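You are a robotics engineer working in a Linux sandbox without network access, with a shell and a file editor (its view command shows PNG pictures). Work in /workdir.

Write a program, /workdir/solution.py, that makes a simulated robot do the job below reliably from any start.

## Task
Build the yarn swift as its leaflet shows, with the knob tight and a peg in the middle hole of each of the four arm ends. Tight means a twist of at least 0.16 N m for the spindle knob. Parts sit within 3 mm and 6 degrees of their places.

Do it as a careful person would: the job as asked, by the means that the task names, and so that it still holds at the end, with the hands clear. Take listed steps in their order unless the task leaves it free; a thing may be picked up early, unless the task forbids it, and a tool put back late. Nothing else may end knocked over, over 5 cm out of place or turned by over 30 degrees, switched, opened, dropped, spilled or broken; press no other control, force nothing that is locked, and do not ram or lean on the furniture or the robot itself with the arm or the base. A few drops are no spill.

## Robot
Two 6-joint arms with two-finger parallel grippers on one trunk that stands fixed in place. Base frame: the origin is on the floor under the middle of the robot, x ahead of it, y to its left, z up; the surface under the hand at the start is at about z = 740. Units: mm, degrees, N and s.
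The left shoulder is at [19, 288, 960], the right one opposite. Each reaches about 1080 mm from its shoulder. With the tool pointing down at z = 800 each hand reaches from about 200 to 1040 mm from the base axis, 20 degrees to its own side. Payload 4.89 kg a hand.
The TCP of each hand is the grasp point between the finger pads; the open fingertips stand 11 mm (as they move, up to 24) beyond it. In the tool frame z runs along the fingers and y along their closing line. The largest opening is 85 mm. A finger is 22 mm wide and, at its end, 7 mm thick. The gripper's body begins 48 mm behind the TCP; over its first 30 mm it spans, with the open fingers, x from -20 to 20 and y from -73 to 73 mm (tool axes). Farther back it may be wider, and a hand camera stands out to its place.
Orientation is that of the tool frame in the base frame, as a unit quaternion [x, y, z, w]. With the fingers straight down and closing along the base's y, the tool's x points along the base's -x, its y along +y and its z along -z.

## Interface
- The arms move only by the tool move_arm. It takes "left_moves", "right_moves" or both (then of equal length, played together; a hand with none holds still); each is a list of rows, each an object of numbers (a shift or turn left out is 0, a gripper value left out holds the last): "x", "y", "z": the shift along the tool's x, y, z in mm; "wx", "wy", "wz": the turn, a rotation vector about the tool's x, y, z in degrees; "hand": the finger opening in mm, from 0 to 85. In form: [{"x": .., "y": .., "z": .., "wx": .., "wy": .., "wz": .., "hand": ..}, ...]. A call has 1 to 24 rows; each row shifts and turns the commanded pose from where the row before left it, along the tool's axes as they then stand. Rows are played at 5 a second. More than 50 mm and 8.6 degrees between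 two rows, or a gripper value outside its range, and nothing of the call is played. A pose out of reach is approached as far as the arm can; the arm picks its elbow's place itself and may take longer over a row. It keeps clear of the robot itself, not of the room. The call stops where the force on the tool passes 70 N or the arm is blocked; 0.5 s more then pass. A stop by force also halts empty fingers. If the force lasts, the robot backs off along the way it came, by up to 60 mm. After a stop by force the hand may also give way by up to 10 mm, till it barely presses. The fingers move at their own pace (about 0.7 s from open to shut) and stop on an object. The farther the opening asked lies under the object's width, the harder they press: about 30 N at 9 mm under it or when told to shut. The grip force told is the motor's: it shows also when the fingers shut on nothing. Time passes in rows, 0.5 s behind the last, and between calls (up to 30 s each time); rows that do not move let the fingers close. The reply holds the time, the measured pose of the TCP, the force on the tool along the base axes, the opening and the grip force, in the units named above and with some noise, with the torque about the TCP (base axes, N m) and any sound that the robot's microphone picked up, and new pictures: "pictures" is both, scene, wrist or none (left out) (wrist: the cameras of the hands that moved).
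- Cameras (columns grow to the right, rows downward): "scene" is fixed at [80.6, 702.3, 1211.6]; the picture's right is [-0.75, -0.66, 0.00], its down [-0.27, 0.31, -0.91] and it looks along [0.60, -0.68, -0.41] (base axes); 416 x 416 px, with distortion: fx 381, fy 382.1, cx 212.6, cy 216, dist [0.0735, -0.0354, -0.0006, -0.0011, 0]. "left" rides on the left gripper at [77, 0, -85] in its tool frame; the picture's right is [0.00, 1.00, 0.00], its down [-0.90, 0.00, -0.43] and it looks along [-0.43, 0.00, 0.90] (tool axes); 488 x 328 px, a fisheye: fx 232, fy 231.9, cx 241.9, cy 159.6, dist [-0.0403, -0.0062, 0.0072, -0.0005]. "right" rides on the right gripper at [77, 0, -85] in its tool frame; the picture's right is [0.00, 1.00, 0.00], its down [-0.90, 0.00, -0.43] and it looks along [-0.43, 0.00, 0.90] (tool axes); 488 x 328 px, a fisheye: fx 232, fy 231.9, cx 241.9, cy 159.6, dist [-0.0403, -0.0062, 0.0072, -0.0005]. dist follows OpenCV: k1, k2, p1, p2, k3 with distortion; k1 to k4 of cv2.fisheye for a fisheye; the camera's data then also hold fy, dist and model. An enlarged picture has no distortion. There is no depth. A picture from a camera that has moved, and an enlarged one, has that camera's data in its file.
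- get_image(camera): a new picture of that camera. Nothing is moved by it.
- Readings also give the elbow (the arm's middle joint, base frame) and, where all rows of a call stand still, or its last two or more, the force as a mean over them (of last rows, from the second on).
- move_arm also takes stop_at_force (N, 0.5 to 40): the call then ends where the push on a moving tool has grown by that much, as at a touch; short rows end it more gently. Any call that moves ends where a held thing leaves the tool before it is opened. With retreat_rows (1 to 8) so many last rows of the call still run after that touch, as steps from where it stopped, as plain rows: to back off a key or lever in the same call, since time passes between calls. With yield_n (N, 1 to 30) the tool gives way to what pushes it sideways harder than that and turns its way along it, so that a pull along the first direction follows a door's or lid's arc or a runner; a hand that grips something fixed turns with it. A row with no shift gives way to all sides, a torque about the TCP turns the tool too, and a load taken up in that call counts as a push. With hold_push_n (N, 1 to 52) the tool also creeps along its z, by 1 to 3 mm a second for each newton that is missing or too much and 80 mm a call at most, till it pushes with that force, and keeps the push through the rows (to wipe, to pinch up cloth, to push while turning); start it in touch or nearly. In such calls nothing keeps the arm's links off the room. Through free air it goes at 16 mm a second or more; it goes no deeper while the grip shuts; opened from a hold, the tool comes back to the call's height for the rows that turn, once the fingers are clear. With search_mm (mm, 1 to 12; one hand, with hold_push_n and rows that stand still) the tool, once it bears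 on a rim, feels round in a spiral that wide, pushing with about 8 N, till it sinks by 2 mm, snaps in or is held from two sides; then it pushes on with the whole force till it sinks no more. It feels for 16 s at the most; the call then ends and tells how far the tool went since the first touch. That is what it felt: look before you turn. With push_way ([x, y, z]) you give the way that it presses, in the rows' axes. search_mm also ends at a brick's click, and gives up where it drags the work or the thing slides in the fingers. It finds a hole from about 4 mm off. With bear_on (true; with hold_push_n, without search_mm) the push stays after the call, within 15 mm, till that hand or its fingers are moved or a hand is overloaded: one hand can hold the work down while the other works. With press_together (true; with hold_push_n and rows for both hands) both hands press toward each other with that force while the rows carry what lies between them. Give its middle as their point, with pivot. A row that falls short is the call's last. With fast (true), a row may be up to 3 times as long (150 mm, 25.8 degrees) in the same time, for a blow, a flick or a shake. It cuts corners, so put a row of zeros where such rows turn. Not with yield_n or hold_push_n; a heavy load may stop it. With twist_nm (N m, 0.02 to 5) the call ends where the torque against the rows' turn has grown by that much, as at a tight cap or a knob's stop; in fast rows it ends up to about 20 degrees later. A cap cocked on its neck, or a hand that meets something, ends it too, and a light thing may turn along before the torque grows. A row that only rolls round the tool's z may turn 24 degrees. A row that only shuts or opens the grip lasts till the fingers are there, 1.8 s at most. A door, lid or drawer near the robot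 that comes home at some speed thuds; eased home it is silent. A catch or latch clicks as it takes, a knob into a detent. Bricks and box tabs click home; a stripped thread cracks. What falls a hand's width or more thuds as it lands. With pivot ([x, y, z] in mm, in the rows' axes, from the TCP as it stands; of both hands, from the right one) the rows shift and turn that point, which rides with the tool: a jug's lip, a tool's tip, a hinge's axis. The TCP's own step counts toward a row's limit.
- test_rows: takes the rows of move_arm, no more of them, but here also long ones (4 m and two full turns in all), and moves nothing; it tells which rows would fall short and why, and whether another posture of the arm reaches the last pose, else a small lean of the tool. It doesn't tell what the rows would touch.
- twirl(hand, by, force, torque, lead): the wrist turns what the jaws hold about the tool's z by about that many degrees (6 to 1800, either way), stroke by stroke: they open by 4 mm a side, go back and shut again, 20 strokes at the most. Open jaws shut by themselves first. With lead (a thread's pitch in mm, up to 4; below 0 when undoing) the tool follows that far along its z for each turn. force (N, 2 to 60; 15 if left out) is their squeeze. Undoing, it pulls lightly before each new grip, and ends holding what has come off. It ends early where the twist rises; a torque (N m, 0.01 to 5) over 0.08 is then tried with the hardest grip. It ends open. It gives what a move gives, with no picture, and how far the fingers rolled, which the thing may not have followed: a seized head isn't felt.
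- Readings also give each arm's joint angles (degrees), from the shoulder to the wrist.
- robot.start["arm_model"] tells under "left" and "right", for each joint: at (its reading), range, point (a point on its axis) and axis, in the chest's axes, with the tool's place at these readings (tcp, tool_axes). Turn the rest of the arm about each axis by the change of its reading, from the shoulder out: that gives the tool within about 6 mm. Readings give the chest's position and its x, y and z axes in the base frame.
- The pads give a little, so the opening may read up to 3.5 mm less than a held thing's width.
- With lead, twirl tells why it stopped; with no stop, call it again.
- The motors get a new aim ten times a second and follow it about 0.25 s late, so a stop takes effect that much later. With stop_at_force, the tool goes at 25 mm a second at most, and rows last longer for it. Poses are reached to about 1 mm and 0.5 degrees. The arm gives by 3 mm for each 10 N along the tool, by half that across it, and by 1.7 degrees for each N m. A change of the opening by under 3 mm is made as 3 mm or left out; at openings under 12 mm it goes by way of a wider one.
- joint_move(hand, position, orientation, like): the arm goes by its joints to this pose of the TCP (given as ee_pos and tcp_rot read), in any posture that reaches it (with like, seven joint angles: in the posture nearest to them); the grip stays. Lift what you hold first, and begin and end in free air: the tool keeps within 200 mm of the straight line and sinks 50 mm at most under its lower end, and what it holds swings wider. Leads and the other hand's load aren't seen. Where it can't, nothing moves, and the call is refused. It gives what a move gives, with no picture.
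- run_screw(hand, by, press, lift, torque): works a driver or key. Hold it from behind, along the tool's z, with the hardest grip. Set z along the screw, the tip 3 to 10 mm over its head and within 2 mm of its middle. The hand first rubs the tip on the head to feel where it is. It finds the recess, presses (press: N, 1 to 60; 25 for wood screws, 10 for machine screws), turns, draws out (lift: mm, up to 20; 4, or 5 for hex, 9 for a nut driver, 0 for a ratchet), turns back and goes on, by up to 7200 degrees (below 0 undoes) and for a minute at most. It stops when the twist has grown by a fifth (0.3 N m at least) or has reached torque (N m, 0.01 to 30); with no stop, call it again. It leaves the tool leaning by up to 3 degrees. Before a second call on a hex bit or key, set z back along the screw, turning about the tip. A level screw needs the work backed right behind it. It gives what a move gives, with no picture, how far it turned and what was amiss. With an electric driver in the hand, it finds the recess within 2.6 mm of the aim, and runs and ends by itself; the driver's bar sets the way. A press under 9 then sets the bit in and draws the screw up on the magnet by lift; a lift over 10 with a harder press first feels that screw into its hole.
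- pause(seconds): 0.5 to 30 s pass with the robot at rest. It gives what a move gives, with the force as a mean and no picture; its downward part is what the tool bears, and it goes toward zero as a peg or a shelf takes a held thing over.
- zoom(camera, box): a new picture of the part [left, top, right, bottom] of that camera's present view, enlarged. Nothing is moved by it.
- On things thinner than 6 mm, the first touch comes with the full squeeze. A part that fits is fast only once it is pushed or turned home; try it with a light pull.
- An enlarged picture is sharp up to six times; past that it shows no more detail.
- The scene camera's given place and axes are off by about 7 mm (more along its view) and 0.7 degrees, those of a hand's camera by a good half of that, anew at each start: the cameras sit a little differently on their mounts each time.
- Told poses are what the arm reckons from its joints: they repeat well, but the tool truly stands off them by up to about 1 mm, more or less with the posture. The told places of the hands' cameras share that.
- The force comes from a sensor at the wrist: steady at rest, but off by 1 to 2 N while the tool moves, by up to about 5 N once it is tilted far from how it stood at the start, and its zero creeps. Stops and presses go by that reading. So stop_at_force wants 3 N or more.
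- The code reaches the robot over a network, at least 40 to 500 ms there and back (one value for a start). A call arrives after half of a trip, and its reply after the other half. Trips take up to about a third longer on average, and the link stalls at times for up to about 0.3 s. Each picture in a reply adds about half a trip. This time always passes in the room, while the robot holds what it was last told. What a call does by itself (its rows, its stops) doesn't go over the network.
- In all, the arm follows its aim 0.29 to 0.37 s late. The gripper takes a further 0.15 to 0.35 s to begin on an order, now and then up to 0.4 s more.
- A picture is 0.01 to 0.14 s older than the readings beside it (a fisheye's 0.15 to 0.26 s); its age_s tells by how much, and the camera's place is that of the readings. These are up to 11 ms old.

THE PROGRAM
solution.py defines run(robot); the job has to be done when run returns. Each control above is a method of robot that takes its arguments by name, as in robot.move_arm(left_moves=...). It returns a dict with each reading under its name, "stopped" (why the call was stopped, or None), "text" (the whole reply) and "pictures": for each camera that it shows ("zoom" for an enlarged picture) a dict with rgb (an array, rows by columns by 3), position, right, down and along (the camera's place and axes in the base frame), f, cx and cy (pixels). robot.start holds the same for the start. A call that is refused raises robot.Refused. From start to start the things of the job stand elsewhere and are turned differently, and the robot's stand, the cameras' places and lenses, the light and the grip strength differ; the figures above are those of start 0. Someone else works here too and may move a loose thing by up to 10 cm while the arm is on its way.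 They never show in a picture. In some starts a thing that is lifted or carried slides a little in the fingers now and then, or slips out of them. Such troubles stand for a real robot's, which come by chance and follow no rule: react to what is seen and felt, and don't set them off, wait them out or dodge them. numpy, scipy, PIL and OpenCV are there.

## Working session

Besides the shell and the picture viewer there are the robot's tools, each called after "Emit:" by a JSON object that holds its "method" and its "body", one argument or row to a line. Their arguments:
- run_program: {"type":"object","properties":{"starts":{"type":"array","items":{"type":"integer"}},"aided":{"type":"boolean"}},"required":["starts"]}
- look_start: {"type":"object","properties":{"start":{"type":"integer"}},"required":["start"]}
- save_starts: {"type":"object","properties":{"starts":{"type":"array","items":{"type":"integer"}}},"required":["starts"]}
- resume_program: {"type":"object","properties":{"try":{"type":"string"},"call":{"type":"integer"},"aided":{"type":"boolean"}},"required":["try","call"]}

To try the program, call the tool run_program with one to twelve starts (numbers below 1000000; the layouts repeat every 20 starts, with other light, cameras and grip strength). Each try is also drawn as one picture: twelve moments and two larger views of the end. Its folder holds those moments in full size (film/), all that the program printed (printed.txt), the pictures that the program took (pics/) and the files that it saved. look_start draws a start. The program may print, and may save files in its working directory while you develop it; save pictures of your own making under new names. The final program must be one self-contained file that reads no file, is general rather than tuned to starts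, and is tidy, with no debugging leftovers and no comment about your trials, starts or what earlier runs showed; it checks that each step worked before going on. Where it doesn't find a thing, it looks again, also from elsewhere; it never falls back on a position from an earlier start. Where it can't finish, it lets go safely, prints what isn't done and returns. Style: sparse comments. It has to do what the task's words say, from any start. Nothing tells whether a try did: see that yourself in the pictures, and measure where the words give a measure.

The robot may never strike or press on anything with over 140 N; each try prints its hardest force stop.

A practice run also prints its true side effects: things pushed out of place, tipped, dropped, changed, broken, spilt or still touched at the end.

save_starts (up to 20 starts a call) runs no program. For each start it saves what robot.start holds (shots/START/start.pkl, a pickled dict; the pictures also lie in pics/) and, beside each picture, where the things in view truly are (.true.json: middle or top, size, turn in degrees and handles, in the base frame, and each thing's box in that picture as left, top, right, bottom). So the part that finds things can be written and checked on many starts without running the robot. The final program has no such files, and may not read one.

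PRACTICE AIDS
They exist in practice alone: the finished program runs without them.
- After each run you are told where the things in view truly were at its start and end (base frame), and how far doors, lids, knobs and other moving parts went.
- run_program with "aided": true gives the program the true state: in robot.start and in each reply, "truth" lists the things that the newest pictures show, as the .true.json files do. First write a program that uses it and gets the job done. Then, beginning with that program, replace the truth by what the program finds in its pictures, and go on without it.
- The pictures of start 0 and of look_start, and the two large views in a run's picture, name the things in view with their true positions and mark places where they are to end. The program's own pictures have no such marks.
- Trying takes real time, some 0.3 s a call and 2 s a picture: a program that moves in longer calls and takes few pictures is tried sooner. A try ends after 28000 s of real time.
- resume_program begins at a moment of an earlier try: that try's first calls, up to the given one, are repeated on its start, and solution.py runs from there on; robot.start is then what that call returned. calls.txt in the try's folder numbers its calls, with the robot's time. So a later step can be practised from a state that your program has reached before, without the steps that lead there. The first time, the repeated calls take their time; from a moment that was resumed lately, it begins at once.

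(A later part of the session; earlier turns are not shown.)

View /workdir/m.png

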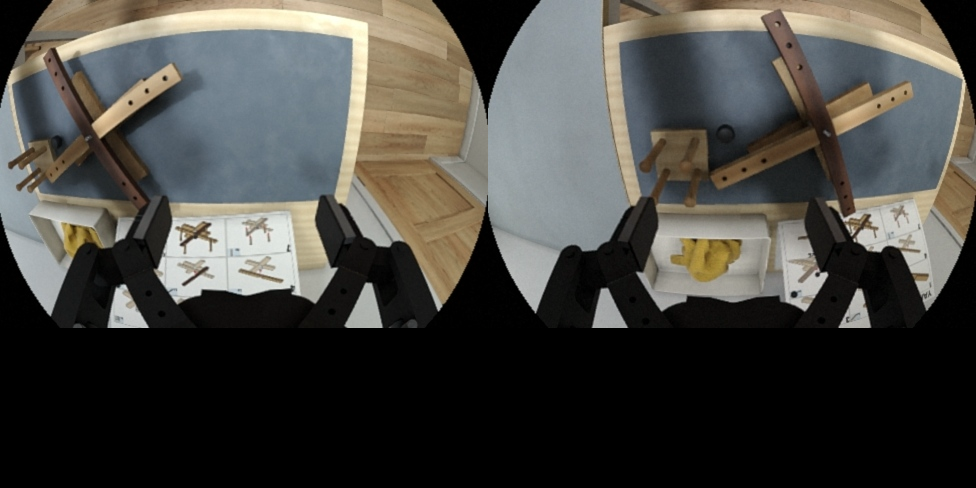

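```bash
cd /workdir && awk '$1>=735 && $1<=900' runs/033_start36/notes.txt | grep -v -E "awry|spot (peg|stand)|sees" | cut -c1-125 | head -50; grep -h "peg push" runs/033*/notes.txt | awk '{printf "%s:%s ", $4, $5}'; echo; grep -h stroke runs/033*/notes.txt | awk '$3>0.1{printf "%s ", $3}'
```

```text
 736 -- set_peg  call 415
 746   lands [ 0.22 -0.76  2.89]
 749 see dark arm [ 1.49 -0.79 -0.04 -1.01  1.64] 0.88 OFF [-0.2  0.8 -0. ] 0 tilt 2
 749 load peg [0.11 0.46 0.61 0.01 0.1 ] 0.81 OFF [-0.4  0.9  0.4] 0 tilt 1
 753 arrive [-0.42  0.1   0.52] [-0.81 -0.37 -0.02]
 758 peg touch [  0.22   1.51 -15.79] 11.78 [-0.4 -0.1  0.5] True
 764 load peg [-0.07  0.41  0.34  0.    0.11] 0.89 OFF [-1.1  0.7  1. ] 0 tilt 5
 764 peg push 18 0.08 [ -0.74   0.74 -18.27] [-1.3 -0.3  6.3] True
 768 load peg [-0.31  0.5   2.44  0.    0.26] 0.97 OFF [-0.8  0.6  1.2] 0 tilt 5
 768 peg push 25 0.21 [ -0.96   0.52 -19.02] [0.8 0.8 8.1] True
 772 load peg [-0.02 -0.31  0.22 -0.    0.09] 0.97 OFF [-0.3 -0.3  1. ] 0 tilt 5
 772 peg push 32 -0.14 [ -1.11  -0.05 -19.29] [-1.3  1.6  9.9] True
 776 peg level [-1.   1.9  8.7]
 779   lands [ 0.11 -1.4  -5.84]
 784 see dark arm [ 2.09  0.14  0.04 -0.09  3.57] 0.23 OFF [-0.3  0.3 -4. ] 0 tilt 7
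 784 TROUBLE the dark arm is not where it should be
 784 -- recover  call 441
 788    TEXT left hand out of reach, approached as far as the arm can: row 4 (row 4: the arm would meet the other arm; short 
 794   lands [0.14 1.83 2.9 ]
 794 spot arms left [630.93 142.5  798.35 120.4    2.89] 0.72 OFF [ 0.1 -0.8 -1.7] -1 tilt 3
 794 feet [631.17 142.47 751.    30.72   0.  ] 0.74 OFF [-0.8 -0.5 -0. ] -0 tilt 0
 806   lands [-1.26 -1.79  2.4 ]
 806 load peg [-0.56  0.03 -1.1   0.    0.51] 0.94 OFF [ 0.3  1.2 -0.2] 0 tilt 1
 809 arrive [-0.64 -1.25  1.4 ] [0.91 0.25 0.11]
 810 -- lower  call 457
 813 lower peg 0.50 [-0.6  1.6 -0.2] True
 813 put peg [-1.01 -0.7   0.5  -0.11  0.67] [-0.6  1.6 -0.2]
 817 see peg [ 0.4   0.02 -0.    0.    0.  ] 0.82 OFF [0.  0.3 0.5] 0 tilt 0
 817 -- set_pegs  call 461
 817 -- pick peg call 461
 820 see peg [-0.18 -0.04 -0.   -0.    0.  ] 0.88 OFF [-0.1  0.2  0.5] 0 tilt 0
 824 see peg [ 0.43  0.06  0.   -0.    0.  ] 0.98 OFF [0.2 0.5 0.5] 0 tilt 0
 829 gripped peg right 14.40 [-0.1  0.8  0.5]
 831 -- set_peg  call 468
 842 see dark arm [ 1.79 -0.89 -0.03  0.45  3.61] 0.90 OFF [-0.  1. -1.] -0 tilt 3
 842 load peg [-0.11  0.11 -3.54  0.    0.15] 0.90 OFF [-1.   0.6  0.1] 0 tilt 0
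 846 arrive [0.03 0.06 0.25] [ 0.09  0.12 -0.06]
 852 peg touch [ -0.75  -0.08 -22.05] 13.14 [-1.   2.   1.2] True
 860 load peg [-0.39  0.02  8.18  0.    0.43] 0.80 OFF [-1.  -0.6  1.3] 0 tilt 6
 860 peg push 18 12.99 [ -4.09  -1.23 -35.74] [-0.6  0.6  5.7] True
 863   lands [-0.17 -1.04 -2.95]
 863 peg level [-0.8  1.5 -0.4]
 867 -- turn_arms  call 486
 878 see arms [ 2.46  0.82 -0.3   0.16  0.5 ] 0.96 OFF [ 0.8  0.8 -0.3] 0 tilt 0
 878 see feet [ 0.08 -0.09  0.06 -0.08  0.  ] 0.94 OFF [0.6 0.8 0.1] -0 tilt 0
 886 gripped pale arm left 30.00 [0.2 1.2 0.7]
 899 see arms [-0.73 -0.04 -0.28 -1.77  0.38] 0.76 OFF [-0.   0.2 -0.3] -1 tilt 0
 899 see feet [-0.   -0.07  0.03  0.09  0.  ] 0.83 OFF [1.  0.3 0. ] -0 tilt 0
 899 -- pick peg call 499
18:14.71 18:12.95 18:13.38 18:14.49 18:12.95 18:13.77 18:14.23 18:12.53 18:13.17 18:11.54 25:12.52 18:16.69 18:15.33 18:13.07 18:13.28 18:12.99 18:14.58 18:11.58 25:19.25 18:13.98 18:13.58 18:15.28 18:14.00 18:18.93 18:11.37 25:11.61 32:11.70 18:14.50 18:12.70 18:12.74 18:0.08 25:0.21 32:-0.14 18:12.99 18:12.75 18:14.61 18:13.14 18:13.58 18:14.45 18:13.12 18:13.07 18:12.07 18:18.98 18:13.47 18:13.26 18:12.94 18:14.07 18:14.45 18:13.94 18:14.03 18:14.43 
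0.27 0.31 0.30 0.30 0.26 0.26 0.29 0.27 0.29 0.27 0.28 
```

```bash
cd /workdir && cat > dev/margins.py <<'E'
import re, glob, collections, sys
import numpy as np
rows = collections.defaultdict(list)
for pat in sys.argv[1:]:
  for f in glob.glob(f'/workdir/runs/{pat}*/notes.txt'):
    for l in open(f):
        m = re.match(r' *(\d+) (see|load|on spindle|spot|feet) ?(.*?) ?(left|right)? \[(.*?)\] ([\d.]+) OFF \[(.*?)\]', l)
        if m and m[3] != 'again' and max(abs(float(x)) for x in m[7].split()) < 6 and int(m[1]) > 20:
            rows[m[2] + ' ' + m[3]].append((float(m[6]), f.split('/')[3][:3] + '_' + f.split('/')[3][9:] + '@' + m[1]))
        m = re.match(r' *(\d+) sees (\w+) ([\d.]+)', l)
        if m and .25 < float(m[3]) < .6: rows['sees ' + m[2]].append((float(m[3]), f.split('/')[3][:3] + '_' + f.split('/')[3][9:] + '@' + m[1]))
for k in sorted(rows):
    r = sorted(rows[k]); print('%-22s n=%3d med %.2f ' % (k, len(r), np.median([x for x, _ in r])), ' '.join('%.2f:%s' % x for x in r[:4]))
E
python3 dev/margins.py 031 032 033; grep -h "^ *[0-9]* arrive" runs/033*/notes.txt | python3 -c "
import sys,re,numpy as np
a=np.array([[float(x) for x in re.findall(r'-?\d+\.\d*',l)] for l in sys.stdin]); print(len(a), a.std(0).round(2), np.abs(a).max(0))"
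```

```text
feet                   n= 33 med 0.71  0.55:032_18@810 0.55:032_18@892 0.57:032_18@838 0.57:032_18@865
load collar            n= 27 med 0.84  0.40:031_4@158 0.71:033_36@179 0.74:031_6@181 0.78:031_9@219
load cross foot        n= 29 med 0.93  0.73:033_35@143 0.80:033_31@178 0.80:033_38@156 0.81:031_5@161
load dark arm          n= 39 med 0.85  0.61:031_6@267 0.68:032_15@348 0.70:032_14@352 0.73:033_41@264
load knob              n= 24 med 0.81  0.65:033_32@368 0.69:031_10@326 0.69:031_5@378 0.69:033_41@296
load pale arm          n= 27 med 0.87  0.67:032_17@280 0.74:033_22@204 0.75:033_37@248 0.76:031_9@262
load peg               n=196 med 0.74  0.47:033_38@638 0.49:033_22@567 0.50:031_9@643 0.51:031_2@675
load spindle foot      n= 28 med 0.70  0.40:031_2@112 0.42:031_5@131 0.55:033_34@108 0.58:033_35@115
on spindle collar      n= 27 med 0.95  0.86:031_4@179 0.88:032_18@230 0.91:033_36@217 0.93:032_12@196
on spindle cross foot  n= 28 med 0.98  0.95:033_33@207 0.96:031_9@200 0.96:033_35@167 0.96:033_36@156
on spindle dark arm    n= 26 med 0.94  0.86:032_17@328 0.87:032_11@324 0.90:033_39@272 0.91:031_5@360
on spindle knob        n= 24 med 0.94  0.81:031_6@312 0.81:033_41@323 0.85:031_9@359 0.88:031_10@336
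on spindle pale arm    n= 26 med 0.94  0.85:032_17@292 0.88:032_11@276 0.88:033_41@244 0.89:032_15@328
see arms               n=106 med 0.87  0.72:031_6@319 0.72:033_36@624 0.74:031_6@526 0.76:031_4@659
see collar             n= 70 med 0.94  0.86:031_2@182 0.86:033_22@157 0.88:032_11@215 0.88:032_15@244
see cross foot         n= 63 med 1.00  0.85:031_6@128 0.85:033_41@100 0.91:032_19@138 0.91:032_19@171
see dark arm           n=141 med 0.90  0.23:033_36@784 0.72:033_38@105 0.78:033_34@554 0.80:032_11@608
see feet               n=185 med 0.79  0.31:033_35@552 0.40:032_16@769 0.52:031_6@667 0.52:033_32@846
see knob               n= 87 med 0.92  0.69:033_39@279 0.71:031_9@582 0.73:031_3@314 0.73:031_5@367
see pale arm           n=137 med 0.94  0.81:031_5@327 0.81:031_6@213 0.82:032_17@233 0.82:033_35@271
see peg                n=198 med 0.88  0.64:033_32@719 0.64:033_39@597 0.65:031_3@592 0.65:032_17@864
see spindle foot       n=120 med 0.82  0.65:033_32@119 0.69:032_19@132 0.70:031_4@112 0.70:031_5@121
sees peg               n= 22 med 0.38  0.26:032_18@804 0.27:032_14@784 0.27:032_14@842 0.27:032_14@860
sees spindle           n=  1 med 0.56  0.56:031_9@64
spot arms              n= 32 med 0.80  0.69:032_11@686 0.69:032_17@848 0.72:032_18@810 0.72:032_18@838
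spot collar            n= 45 med 1.00  0.90:031_4@62 0.90:032_16@186 0.90:032_16@60 0.90:032_16@95
spot cross foot        n= 38 med 0.86  0.75:031_5@68 0.75:031_6@61 0.77:031_4@62 0.77:031_7@67
spot dark arm          n= 65 med 0.94  0.86:032_12@220 0.87:032_12@249 0.87:032_12@479 0.87:032_19@94
spot feet              n= 26 med 0.73  0.66:032_17@252 0.67:032_12@276 0.67:032_12@451 0.68:032_18@255
spot knob              n= 79 med 0.92  0.63:032_15@428 0.68:032_15@398 0.71:031_2@71 0.72:032_15@404
spot pale arm          n= 56 med 0.99  0.87:031_2@287 0.97:032_12@153 0.97:032_19@228 0.97:032_19@246
spot peg               n=  4 med 0.75  0.73:032_14@728 0.73:032_14@766 0.77:032_14@803 0.88:032_17@848
spot spindle foot      n= 37 med 0.76  0.56:033_31@70 0.62:031_9@64 0.64:033_38@63 0.65:031_3@60
106 [0.35 0.33 0.37 0.28 0.26 0.2 ] [0.96 1.25 1.88 0.91 0.79 0.74]
```

```bash
cd /workdir && ls && ls dev && wc -l src/*.py && cat src/a_base.py src/b_hand.py
```

```text
__pycache__
dev
layouts.txt
m.png
m_left.png
m_right.png
m_scene.png
pics
runs
shots
solution.py
src
start0
build.sh
cal0.py
collect.py
devhead.py
devtail.py
ed.py
exp_assemble.py
exp_force.py
exp_knob.py
exp_noise.py
exp_peg.py
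explib.py
holefit.py
lib.py
margins.py
mosaic.py
mount.pkl
plansim.py
resume.py
sabotage.py
src_023
src_025
src_027
src_031
src_033
undef.py
v0.py
   87 src/a_base.py
  153 src/b_hand.py
  184 src/c_shapes.py
   99 src/d_fit.py
   67 src/e_find.py
  516 src/f_bench.py
  351 src/g_job.py
 1457 total
"""Builds the yarn swift: feet, collar, arms, knob and four pegs. Lengths in mm, angles in degrees."""
from collections import Counter, namedtuple
from contextlib import suppress
from copy import copy
from functools import cache, cached_property
from itertools import islice, product

import cv2
import numpy as np
from scipy.linalg import eigvalsh
from scipy.ndimage import gaussian_filter, gaussian_filter1d
from scipy.optimize import least_squares
from scipy.spatial.transform import Rotation

X, Y, Z = np.eye(3)
MAT_Z = 751.0


class Trouble(Exception):
    """A step did not work out."""


# ---------------------------------------------------------------- poses (4 x 4 matrices)

def shift(x=0.0, y=0.0, z=0.0):
    T = np.eye(4)
    T[:3, 3] = x, y, z
    return T


def turn(axis, angle, about=(0, 0, 0)):
    T = np.eye(4)
    T[:3, :3] = Rotation.from_rotvec(np.asarray(axis, float) * angle, degrees=True).as_matrix()
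    T[:3, 3] = about - T[:3, :3] @ about
    return T


def level(x, y, z, yaw=0.0):
    return shift(x, y, z) @ turn(Z, yaw)


def nudge(d):
    return shift(*d[:3]) @ turn(d[3:], 1.0)


def inv(T):
    return np.linalg.inv(T)


def apply(T, points):
    return np.asarray(points, float) @ T[:3, :3].T + T[:3, 3]


def rotvec(T):
    return Rotation.from_matrix(T[:3, :3]).as_rotvec(degrees=True)


def yaw_of(T):
    return np.degrees(np.arctan2(T[1, 0], T[0, 0]))


def lean_of(T):
    return np.degrees(np.arccos(np.clip(T[2, 2], -1, 1)))


def wrap(angle, period=360):
    return (angle + period / 2) % period - period / 2


def norm(v):
    return np.linalg.norm(v, axis=-1)


def unit(v):
    return v / np.maximum(norm(v), 1e-9)[..., None]


def ring(count):
    a = np.linspace(0, 2 * np.pi, count, endpoint=False)
    return np.c_[np.cos(a), np.sin(a), 0 * a]


def lattice(xs, ys):
    return np.stack(np.meshgrid(xs, ys, [0.0], indexing='ij'), -1)[:, :, 0]


DOWN = turn(Y, 180)


# ---------------------------------------------------------------- cameras and hands

class View:
    """A picture with its camera, corrected by the error of the camera's mount."""

    def __init__(self, picture, mount=np.zeros(6), blinds=()):
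        self.picture, self.blinds = picture, blinds
        self.rgb = picture['rgb'].astype(np.float32)
        self.told = np.eye(4)
        self.told[:3] = np.c_[picture['right'], picture['down'], picture['along'], picture['position']]
        self.correct(mount)

    def correct(self, mount):
        self.pose = self.told @ nudge(mount)
        self.eye = self.pose[:3, 3]
        return self

    def project(self, points):
        pic = self.picture
        c = (np.asarray(points, float) - self.eye) @ self.pose[:3, :3]
        r = np.maximum(np.hypot(c[..., 0], c[..., 1]), 1e-9)
        k = pic.get('dist')
        if pic.get('model') == 'fisheye':
            t = np.minimum(np.arctan2(r, c[..., 2]), 1.4)
            bent = t * (1 + k[0] * t**2 + k[1] * t**4 + k[2] * t**6 + k[3] * t**8)
        else:
            bent = t = np.minimum(r / np.maximum(c[..., 2], 1e-9), 1.2 if k is not None else 20)
            if k is not None:
                bent = t * (1 + k[0] * t**2 + k[1] * t**4)
        return c[..., :2] * (bent / r)[..., None] * [pic['f'], pic.get('fy', pic['f'])] + [pic['cx'], pic['cy']]

    def shows(self, uv):
        return ((uv > 3) & (uv < np.subtract(self.rgb.shape[1::-1], 4))).all(-1)

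    def sample(self, uv):
        flat = uv.reshape(len(uv), -1, 2).astype(np.float32)
        colours = cv2.remap(self.rgb, flat[..., 0], flat[..., 1], cv2.INTER_LINEAR, borderMode=cv2.BORDER_REPLICATE)
        return colours.reshape(*uv.shape[:-1], 3)


REACH, ROLL = 800, 165


class Hand:
    def __init__(self, robot, side):
        self.robot, self.side, self.sign = robot, side, 1 if side == 'left' else -1
        self.mount, self.calibrated, self.held = np.zeros(6), False, None
        self.lens = View(robot.start['pictures'][side])
        self.read(robot.start)
        self.camera = inv(self.pose) @ self.lens.told
        self.aim = self.pose

    def read(self, reply):
        def value(name):
            return np.array(reply[f'{self.side}_{name}'], float)
        self.pose = shift(*value('ee_pos'))
        self.pose[:3, :3] = Rotation.from_quat(value('tcp_rot')).as_matrix()
        self.force, self.twist, self.width = value('contact_force'), value('moment')[2], float(value('width'))
        self.stopped = reply['stopped']

    def posture(self, T):
        """How far the arm is stretched at these tool poses (817 is straight), and the angle of its last joint."""
        T = np.asarray(T)
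        wrist = T[..., :3, 3] - 242 * T[..., :3, 2] - [60, 420 * self.sign, 960]
        swing = np.arctan2(wrist[..., 1], wrist[..., 0]) + self.sign * np.arcsin(np.minimum(1, 134 / norm(wrist[..., :2])))
        out = np.stack([np.cos(swing), np.sin(swing), 0 * swing], -1)
        link = unit(np.cross(np.cross(Z, out), T[..., :3, 2]))
        end = wrist + 100 * link
        roll = np.arctan2((T[..., :3, 1] * link).sum(-1), (T[..., :3, 0] * link).sum(-1))
        return np.hypot((end * out).sum(-1), end[..., 2]), self.sign * np.degrees(roll)

    @property
    def load(self):
        return self.held.at(self.pose @ self.held.pose)

    def send(self, rows, **options):
        """Plays the rows and tells whether they ran to their end."""
        self.read(self.robot.move_arm(**{f'{self.side}_moves': rows}, **options))
        if self.stopped or 'hold_push_n' in options or norm((self.pose - self.aim)[:3, 3]) > 8:
            self.aim = self.pose
        if self.held and (self.width < WIDTHS[self.held.kind] - 6 or 'left the tool' in (self.stopped or '')):
            kind, self.held = self.held.kind, None
            raise Trouble(f'the {kind} slipped out of the fingers')
        if self.stopped and not options:
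            raise Trouble(f'the {self.side} hand was stopped: {self.stopped}')
        return not self.stopped

    def follow(self, poses, opening=None, **options):
        for first in range(0, len(poses), 24):
            rows = []
            for T in poses[first:first + 24]:
                step, self.aim = inv(self.aim) @ T, T
                rows.append(dict(zip(('x', 'y', 'z', 'wx', 'wy', 'wz'), map(float, (*step[:3, 3], *rotvec(step))))))
            if opening is not None:
                rows[0]['hand'] = float(opening)
            if not self.send(rows, **options):
                return False
        return True

    def line(self, start, goal, step=45.0):
        """Poses on the straight way, turning the way round that the last joint allows."""
        spin = rotvec(inv(start) @ goal)
        if abs(self.posture(start)[1] - self.sign * spin[2] - self.posture(goal)[1]) > 180:
            spin = spin - 360 * unit(spin)
        way = goal[:3, 3] - start[:3, 3]
        count = int(np.ceil(max(1, norm(way) / step, norm(spin) / min(step / 2.5, 8))))
        return [shift(*way * k / count) @ start @ turn(spin, k / count) for k in range(1, count + 1)]

    def move(self, *goals, step=45.0, settle=0, **options):
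        """Goes through the goals. Once settled, it allows for where the arm really stands."""
        poses = [self.aim]
        for goal in goals:
            poses += self.line(poses[-1], goal, step) + [goal]
        done = self.follow(poses[1:-1] + [goal] * settle, **options)
        if settle:
            note('  lands', (self.pose - self.aim)[:3, 3]) if norm((self.pose - self.aim)[:3, 3]) > 2 else None  #dev
            self.aim = shift(*0.6 * (self.pose - self.aim)[:3, 3]) @ self.aim
        return done

    def rise(self, height, **options):
        return self.move(shift(z=height) @ self.aim, **options)

    def arrive(self, goal):
        """Goes to a pose as exactly as it can. The arm skips tiny turns, so it comes in from aside."""
        self.move(shift(z=4) @ goal @ turn((1, 1, 1), 1.2), goal, settle=1)
        note('arrive', (self.pose - goal)[:3, 3], rotvec(inv(goal) @ self.pose))  #dev
        self.move(goal)

    def roll(self, angle, step):
        count = max(1, int(np.ceil(abs(angle) / step)))
        self.aim = self.aim @ turn(Z, angle)
        self.send([{'wz': float(angle / count)}] * count)

    def grip(self, opening):
        self.send([{'hand': float(opening)}])

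    def body(self):
        return [Thing('hand', self.pose, gripper(round(self.width)))] + ([self.load] if self.held else [])

    def look(self):
        return View(self.robot.get_image(camera=self.side)['pictures'][self.side], self.mount, self.body())

    def zoom(self, points, margin=10):
        """An enlarged picture of these points."""
        self.lens.told = self.pose @ self.camera
        height, width = self.lens.rgb.shape[:2]
        uv = np.clip(self.lens.correct(self.mount).project(points), 0, [width, height])
        half = min(max(np.ptp(uv, axis=0).max() / 2 + margin, 32), height / 2)
        u, v = np.clip((uv.min(0) + uv.max(0)) / 2, half, [width - half, height - half])
        box = [int(u - half), int(v - half), int(u + half), int(v + half)]
        return View(self.robot.zoom(camera=self.side, box=box)['pictures']['zoom'], self.mount, self.body())
```

```bash
cd /workdir && cat src/g_job.py
```

```text
# ---------------------------------------------------------------- the job

TIGHT = 0.26  # N m
SAG = 12.0  # how far an arm's middle hole sinks as the arms tip on the spindle


class Job(Planner):
    def wanted(self):
        """What should be in sight on the mat."""
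        away = self.built + [hand.held.kind for hand in self.hands if hand.held]
        return ['stand'] + ['swift'] * bool(self.built) + [kind for kind in ORDER if kind not in away] + ['peg']

    # ------------------------------------------------------------ handling

    def descend(self, hand, goal, kind):
        if not hand.move(goal, settle=2, stop_at_force=4):
            raise Trouble(f'the hand touched something on its way down to the {kind}')

    def close_on(self, hand, kind):
        hand.grip(max(WIDTHS[kind] - 12, 0))
        note('gripped', kind, hand.side, hand.width, hand.force)  #dev
        if abs(hand.width + 1 - WIDTHS[kind]) > 4:
            raise Trouble(f'the fingers did not close on the {kind}')

    def pick(self, way):
        hand, thing, others = way.hand, way.thing, self.things(but=way.thing)
        self.give_way_to(hand)
        self.travel(hand, shift(z=HOVER) @ thing.pose @ way.grip, WIDTHS[thing.kind] + 14)
        for height, play in ((35, 8), (0, 3)):
            thing = self.inspect(thing, self.close_ups(hand, thing), thing.play(play), others)
            self.descend(hand, shift(z=height) @ thing.pose @ way.grip, thing.kind)
        self.close_on(hand, thing.kind)
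        self.take_off(way.thing)
        hand.held = thing.at(inv(hand.pose) @ thing.pose)
        on_spindle = self.built and norm((thing.pose - self.base)[:2, 3]) < 8
        hand.rise(MAT_Z + TIP + 14 - thing.place[2] if on_spindle else LIFT, step=12)

    def release(self, hand, kind):
        hand.held = None
        hand.grip(WIDTHS[kind] + 14)
        hand.rise(HOVER - 10, step=25, settle=2)

    def put(self, hand, goal):
        """Lays the held part on the mat, or stands a peg in its stand."""
        self.travel(hand, shift(z=LIFT) @ goal @ inv(hand.held.pose))
        self.measure_load(hand)
        tool = goal @ inv(hand.held.pose)
        if hand.held.kind == 'peg':
            hand.arrive(shift(z=TENON + 5) @ tool)
            self.lower(hand, goal[2, 3])
        elif hand.move(shift(z=8) @ tool, stop_at_force=4):
            hand.move(shift(z=-5) @ tool, step=2, stop_at_force=3)
        load = hand.load
        note('put', load.kind, say(inv(goal) @ load.pose), hand.force)  #dev
        if load.place[2] > goal[2, 3] + 6:
            raise Trouble(f'something is in the way of the {load.kind}')
        self.release(hand, load.kind)
        load = load.at(level(*load.place[:2], goal[2, 3], yaw_of(load.pose)))
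        self.loose.append(self.inspect(load, self.close_ups(hand, load), load.play(6), self.things()))

    def lower(self, hand, height):
        """Slides the held part down to this height, feeling for the hole or the notch where it catches."""
        for attempt in range(5):
            hand.rise(height - 3 - hand.load.place[2], step=2, stop_at_force=3)
            short = hand.load.place[2] - height
            note('lower', hand.held.kind, short, hand.force, bool(hand.stopped))  #dev
            if short < 3.5 or attempt == 4:
                return short < 3.5
            push = {'hold_push_n': 3, 'push_way': (-hand.aim[2, :3]).tolist()}
            if short < 12 and (hand.held.kind, attempt % 2) in (('cross foot', 0), ('cross foot', 1), ('dark arm', 1)):
                hand.follow([turn(Z, angle, hand.load.place) @ hand.aim for angle in (1, 2, 1, 0, -1, -2, -1, 0)], **push)
            else:
                hand.follow([hand.aim] * 2, search_mm=2 + attempt // 2, **push)
            note('felt', hand.load.place[2] - height, hand.force)  #dev

    def stack(self, hand, goal):
        """Sets the held part on the spindle."""
        kind = hand.held.kind
        facing, above = inv(self.seat(kind)) @ goal, TIP - SEATS[kind][2, 3]
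        for _ in range(3):
            self.locate(self.look_twice(hand, shift(z=above + 14) @ goal @ inv(hand.held.pose), self.top()))
            seen = self.measure_load(hand)
            goal = self.seat(kind) @ facing
            tool = goal @ inv(hand.held.pose)
            if not seen or clearance(gripper(WIDTHS[kind] + 14).surface, [tool], self.swift())[0] < 1.5:
                raise Trouble(f'the {kind} has slid too far in the fingers')
            hand.arrive(shift(z=above + 5) @ tool)
            down = self.lower(hand, goal[2, 3] + (6 if kind == 'knob' else 0))
            if hand.load.place[2] < MAT_Z + TIP - 6:
                # the feet may have been dragged along
                self.base = shift(*(hand.load.pose - goal)[:2, 3]) @ self.base
                note('dragged', (hand.load.pose - goal)[:2, 3])  #dev
            if down:
                break
            hand.rise(MAT_Z + TIP + 14 - hand.load.place[2], step=10, settle=2)
        else:
            raise Trouble(f'the {kind} would not go on the spindle')
        self.release(hand, kind)
        self.find_on_spindle(hand, kind)
        if kind not in self.built:
            raise Trouble(f'the {kind} is not seated')

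    # ------------------------------------------------------------ feet, collar and arms

    def get_ready(self):
        if self.mat is None:
            self.find_mat()
        if raw := [hand for hand in self.hands if not hand.calibrated]:
            self.survey(['stand', 'pale arm'])
        for hand in raw:
            self.calibrate(hand)
        self.survey(self.wanted())

    def build(self):
        if not self.built:
            self.base = self.choose_site()
        while len(self.built) < len(ORDER):
            way = self.next_move()
            if way is None:
                raise Trouble(f'no way to bring the {ORDER[len(self.built)]} to its place')
            self.pick(way)
            if norm((way.goal - self.base)[:2, 3]) > 1:
                self.put(way.hand, way.goal)
            elif self.built:
                self.stack(way.hand, way.goal)
            else:
                self.put(way.hand, way.goal)
                self.base = self.loose.pop().pose
                self.built.append(way.thing.kind)

    # ------------------------------------------------------------ the knob

    def take_knob(self, hand):
        """Grips the knob with the wrist wound back; tells the twist that the sensor shows without load."""
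        tools = np.array([level(*self.base[:2, 3], MAT_Z + 96, yaw) @ DOWN for yaw in range(0, 360, 2)])
        tool = tools[np.argmin(np.abs(hand.posture(tools)[1] - hand.sign * (ROLL - 3)))]
        if norm((hand.pose - tool)[:3, 3]) > 15:
            self.travel(hand, shift(z=40) @ tool, 46)
            self.descend(hand, tool, 'knob')
        else:
            hand.grip(42)
            hand.roll(hand.sign * (hand.posture(hand.aim)[1] - hand.posture(tool)[1]), 23)
            hand.move(shift(3, 3, 3) @ tool, tool)
        zero = hand.twist
        self.close_on(hand, 'knob')
        return zero

    def stroke(self, hand):
        """Turns the knob step by step, by nearly a turn or till it is tight; tells the twist on it."""
        zero = self.take_knob(hand)
        hand.rise(-1.2)
        twist = firm = 0
        while twist < TIGHT and firm < 12 and hand.sign * hand.posture(hand.aim)[1] > 18 - ROLL:
            firm = firm + 1 if twist > 0.07 else 0
            if firm in (3, 5, 7, 9):
                # the feet turn along on the mat unless they are pressed down
                hand.rise(-1.5)
            hand.roll(4 if firm else 18, 9)
            twist = hand.twist - zero
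            note('  twist', twist, hand.force) if twist > 0.07 else None  #dev
        note('stroke', twist, hand.force, hand.width)  #dev
        return twist

    def tighten(self):
        """Runs the knob on, slides the swift by it to where the arms can turn, and makes it tight."""
        hand = min(self.hands, key=lambda hand: hand.posture(self.base @ shift(z=130) @ DOWN)[0] + norm((hand.pose - self.base)[:3, 3]) / 4)
        self.give_way_to(hand)
        self.travel(hand, level(*self.base[:2, 3], MAT_Z + 165) @ DOWN, 46)
        self.locate(self.close_ups(hand, self.top()))
        for count in range(11):
            twist = self.stroke(hand)
            if count == 1 or (count == 0 and twist >= TIGHT):
                self.slide(hand)
            if twist >= TIGHT:
                break
        self.release(hand, 'knob')
        views = self.close_ups(hand, self.top())
        self.locate(views, 14)
        knob = Thing('knob', self.seat('knob'))
        if twist < TIGHT or self.inspect(knob, views, (0.7, 0.7, 12, 0, 0, 0), [self.top()]).place[2] > knob.place[2] + 3:
            raise Trouble('the knob did not get tight')

    def slide(self, hand):
        way = (self.turning_site(hand) - self.base[:3, 3]) * [1, 1, 0]
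        if norm(way) > 8:
            self.base = shift(*way) @ self.base
            if not hand.move(shift(*way) @ hand.aim, stop_at_force=12):
                raise Trouble('the swift caught on something')

    # ------------------------------------------------------------ the pegs

    def turn_arms(self, spin):
        """Turns the arms to this angle on the feet, holding one of them near the hub."""
        def arc(end, angle):
            tool = self.hole(end) @ shift(-85, 0, 10) @ DOWN
            return [turn(Z, a, self.base[:3, 3]) @ tool for a in np.linspace(0, angle, int(abs(angle) / 7) + 2)]

        def strain(hand, end, angle):
            stretch, roll = hand.posture(shift(z=HOVER) @ arc(end, angle))
            return max(np.abs(np.unwrap(roll, period=360)).max() - ROLL, stretch.max() - REACH) + abs(angle) / 10

        angle = wrap(spin - self.spin)
        hand, end, angle = min(product(self.hands, range(4), (angle, angle - 360 * np.sign(angle))), key=lambda way: strain(*way))
        self.give_way_to(hand)
        self.travel(hand, shift(z=HOVER) @ arc(end, angle)[0], 44)
        self.locate(self.close_ups(hand, self.top()), 8)
        poses = arc(end, angle + wrap(spin - self.spin - angle))
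        self.descend(hand, poses[0], 'arm')
        self.close_on(hand, 'pale arm')
        self.spin = spin
        if not hand.follow(poses[1:] + poses[-1:], stop_at_force=12):
            raise Trouble('the arms do not turn freely')
        self.release(hand, 'pale arm')
        self.locate(self.close_ups(hand, self.top()), 8)

    def find_hole(self, hand, end, hover):
        """Goes over a middle hole and measures its mouth; the arms may hang to one side."""
        arm = Thing('dark arm' if end % 2 else 'pale arm', self.hole(end) @ shift(-145, 0, -16))
        views = self.look_twice(hand, hover, arm, 145)
        tip = 3.5 if self.filled else 1
        found = self.inspect(arm, views, (4, 4, 0.5, tip, tip, 5), [t for t in self.things() if t.kind != arm.kind])
        self.follow_arm(arm, found)
        return found.pose @ shift(145, 0, 16)

    def press_peg(self, hand, mouth):
        """Pushes the held peg in and tells how deep it went. The arm tips under the least push, so the peg leans along."""
        hand.rise(MAT_Z + 41 - hand.load.place[2], step=1.5, stop_at_force=3)
        note('peg touch', apply(inv(mouth), hand.load.place), MAT_Z + 64 - hand.load.place[2], hand.force, bool(hand.stopped))  #dev
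        hand.move(turn(mouth[:3, 1], 5.5, hand.load.place + 2 * Z) @ hand.aim, step=2)
        for force in (18, 25, 32):
            hand.move(shift(*-44 * hand.load.pose[:3, 2]) @ hand.aim, step=2, stop_at_force=force)
            self.measure_load(hand, 0.5)
            depth = MAT_Z + 64 - SAG - hand.load.place[2] - 0.35 * hand.force[2]
            note('peg push', force, depth, apply(inv(mouth), hand.load.place), hand.force, bool(hand.stopped))  #dev
            if depth > TENON - 2:
                break
        return depth

    def set_peg(self, hand, end, goal):
        facing = inv(self.hole(end)) @ goal
        for _ in range(4):
            mouth = self.find_hole(hand, end, shift(z=TENON + 20) @ self.hole(end) @ facing @ inv(hand.held.pose))
            if not self.measure_load(hand):
                raise Trouble('the peg has slid too far in the fingers')
            tool = level(*mouth[:3, 3], yaw_of(hand.load.pose)) @ inv(hand.held.pose)
            hand.arrive(shift(z=5) @ tool)
            depth = self.press_peg(hand, mouth)
            hand.move(shift(z=MAT_Z + 64 - TENON - (tool @ hand.held.pose)[2, 3]) @ tool, step=2, settle=2)
            note('peg level', hand.force)  #dev
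            if depth > TENON / 2:
                break
            hand.rise(TENON + 20, step=5, settle=3)
        else:
            raise Trouble('a peg would not go into its hole')
        self.release(hand, 'peg')
        if not self.sees(hand, self.peg_in(end), self.things(), 3):
            raise Trouble('a peg did not stay in its hole')
        self.filled.append(end)
        if depth < TENON - 5:
            print(f'Not done: a peg is stuck {TENON - depth:.0f} mm short of home.')

    def set_pegs(self):
        """Pegs are pushed in with the arms over the feet, or the swift would tip."""
        while self.empty():
            fallen = [thing for thing in self.loose if thing.fallen]
            if fallen and (way := self.way_aside(fallen[0])):
                self.pick(way)
                self.put(way.hand, way.goal)
            elif abs(wrap(self.spin, 90)) < 10 and (ways := self.peg_ways(self.spin)):
                end = min(ways, key=lambda end: ways[end].cost)
                self.pick(ways[end])
                self.set_peg(ways[end].hand, end, ways[end].goal)
            else:
                spin = max((0, 180, 90, -90), key=lambda spin: len(self.peg_ways(spin)) - spin % 180 / 200 - abs(wrap(spin - self.spin)) / 900)
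                if abs(wrap(spin - self.spin)) < 10 or not self.peg_ways(spin):
                    raise Trouble('no way to bring a peg to an empty hole')
                self.turn_arms(spin)
        if abs(wrap(self.spin, 180)) > 3:
            self.turn_arms(self.spin - wrap(self.spin, 180))

    # ------------------------------------------------------------ mishaps

    def lay_aside(self, hand):
        kind = hand.held.kind
        for spot in self.spare_spots(hand.load):
            goals = alike(kind, spot)
            tools = goals @ inv(hand.held.pose)
            stretch, roll = hand.posture(shift(z=HOVER) @ tools)
            good = (stretch < REACH + 5) & (np.abs(roll) < ROLL) & (clearance(gripper(WIDTHS[kind] + 14).surface, tools, self.things()) > 2)
            if good.any():
                self.give_way_to(hand)
                return self.put(hand, goals[np.where(good, stretch + np.abs(roll), np.inf).argmin()])
        raise Trouble(f'no free place for the {kind}')

    def set_down(self, hand):
        """The last resort: lowers the held part till it touches something, and lets go."""
        hand.rise(MAT_Z - 5 - hand.load.surface[:, 2].min(), stop_at_force=3)
        self.release(hand, hand.held.kind)

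    def back_off(self, hand):
        if hand.pose[2, 3] < MAT_Z + 200:
            if not hand.held:
                hand.grip(min(max(hand.width + 10, 22), 85))
            hand.rise(MAT_Z + 205 - hand.pose[2, 3], step=15)

    def recover(self):
        """After a mishap: hands up, a new look at everything, and a held part laid aside."""
        for hand in self.hands:
            self.back_off(hand)
        site = self.base
        if site is not None:
            self.survey(self.wanted())
        for hand in self.hands:
            if hand.held:
                self.lay_aside(hand)
        if len(self.built) == 1 and np.abs(apply(self.base, 130 * ring(2)) - apply(site, 130 * ring(2))).max() > 15:
            self.loose.append(Thing(self.built.pop(), self.base))

    def leave(self, hand):
        for step in (self.back_off, self.lay_aside, self.set_down, self.rest):
            with suppress(Trouble, self.robot.Refused):
                if self.mat is not None and (hand.held or step not in (self.lay_aside, self.set_down)):
                    step(hand)

    def work(self, steps):
        """Does the steps, starting anew after each mishap. Tells what is left."""
        mishaps = Counter()
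        while steps and sum(mishaps.values()) < 20 and self.variety < 4:
            try:
                if mishaps:
                    self.recover()
                while steps:
                    steps[0]()
                    steps.pop(0)
                    self.variety = 0
            except (Trouble, self.robot.Refused) as trouble:
                print('Mishap:', trouble)
                note('TROUBLE', trouble)  #dev
                self.variety = mishaps[str(trouble), len(self.filled)]
                mishaps[str(trouble), len(self.filled)] += 1
        for hand in sorted(self.hands, key=lambda hand: not hand.held):
            self.leave(hand)
        return steps


def run(robot):
    job = Job(robot)
    left = job.work([job.get_ready, job.build, job.tighten, job.set_pegs])
    print('Not done: ' + ', '.join(step.__name__ for step in left) if left else 'The swift is built.')
```

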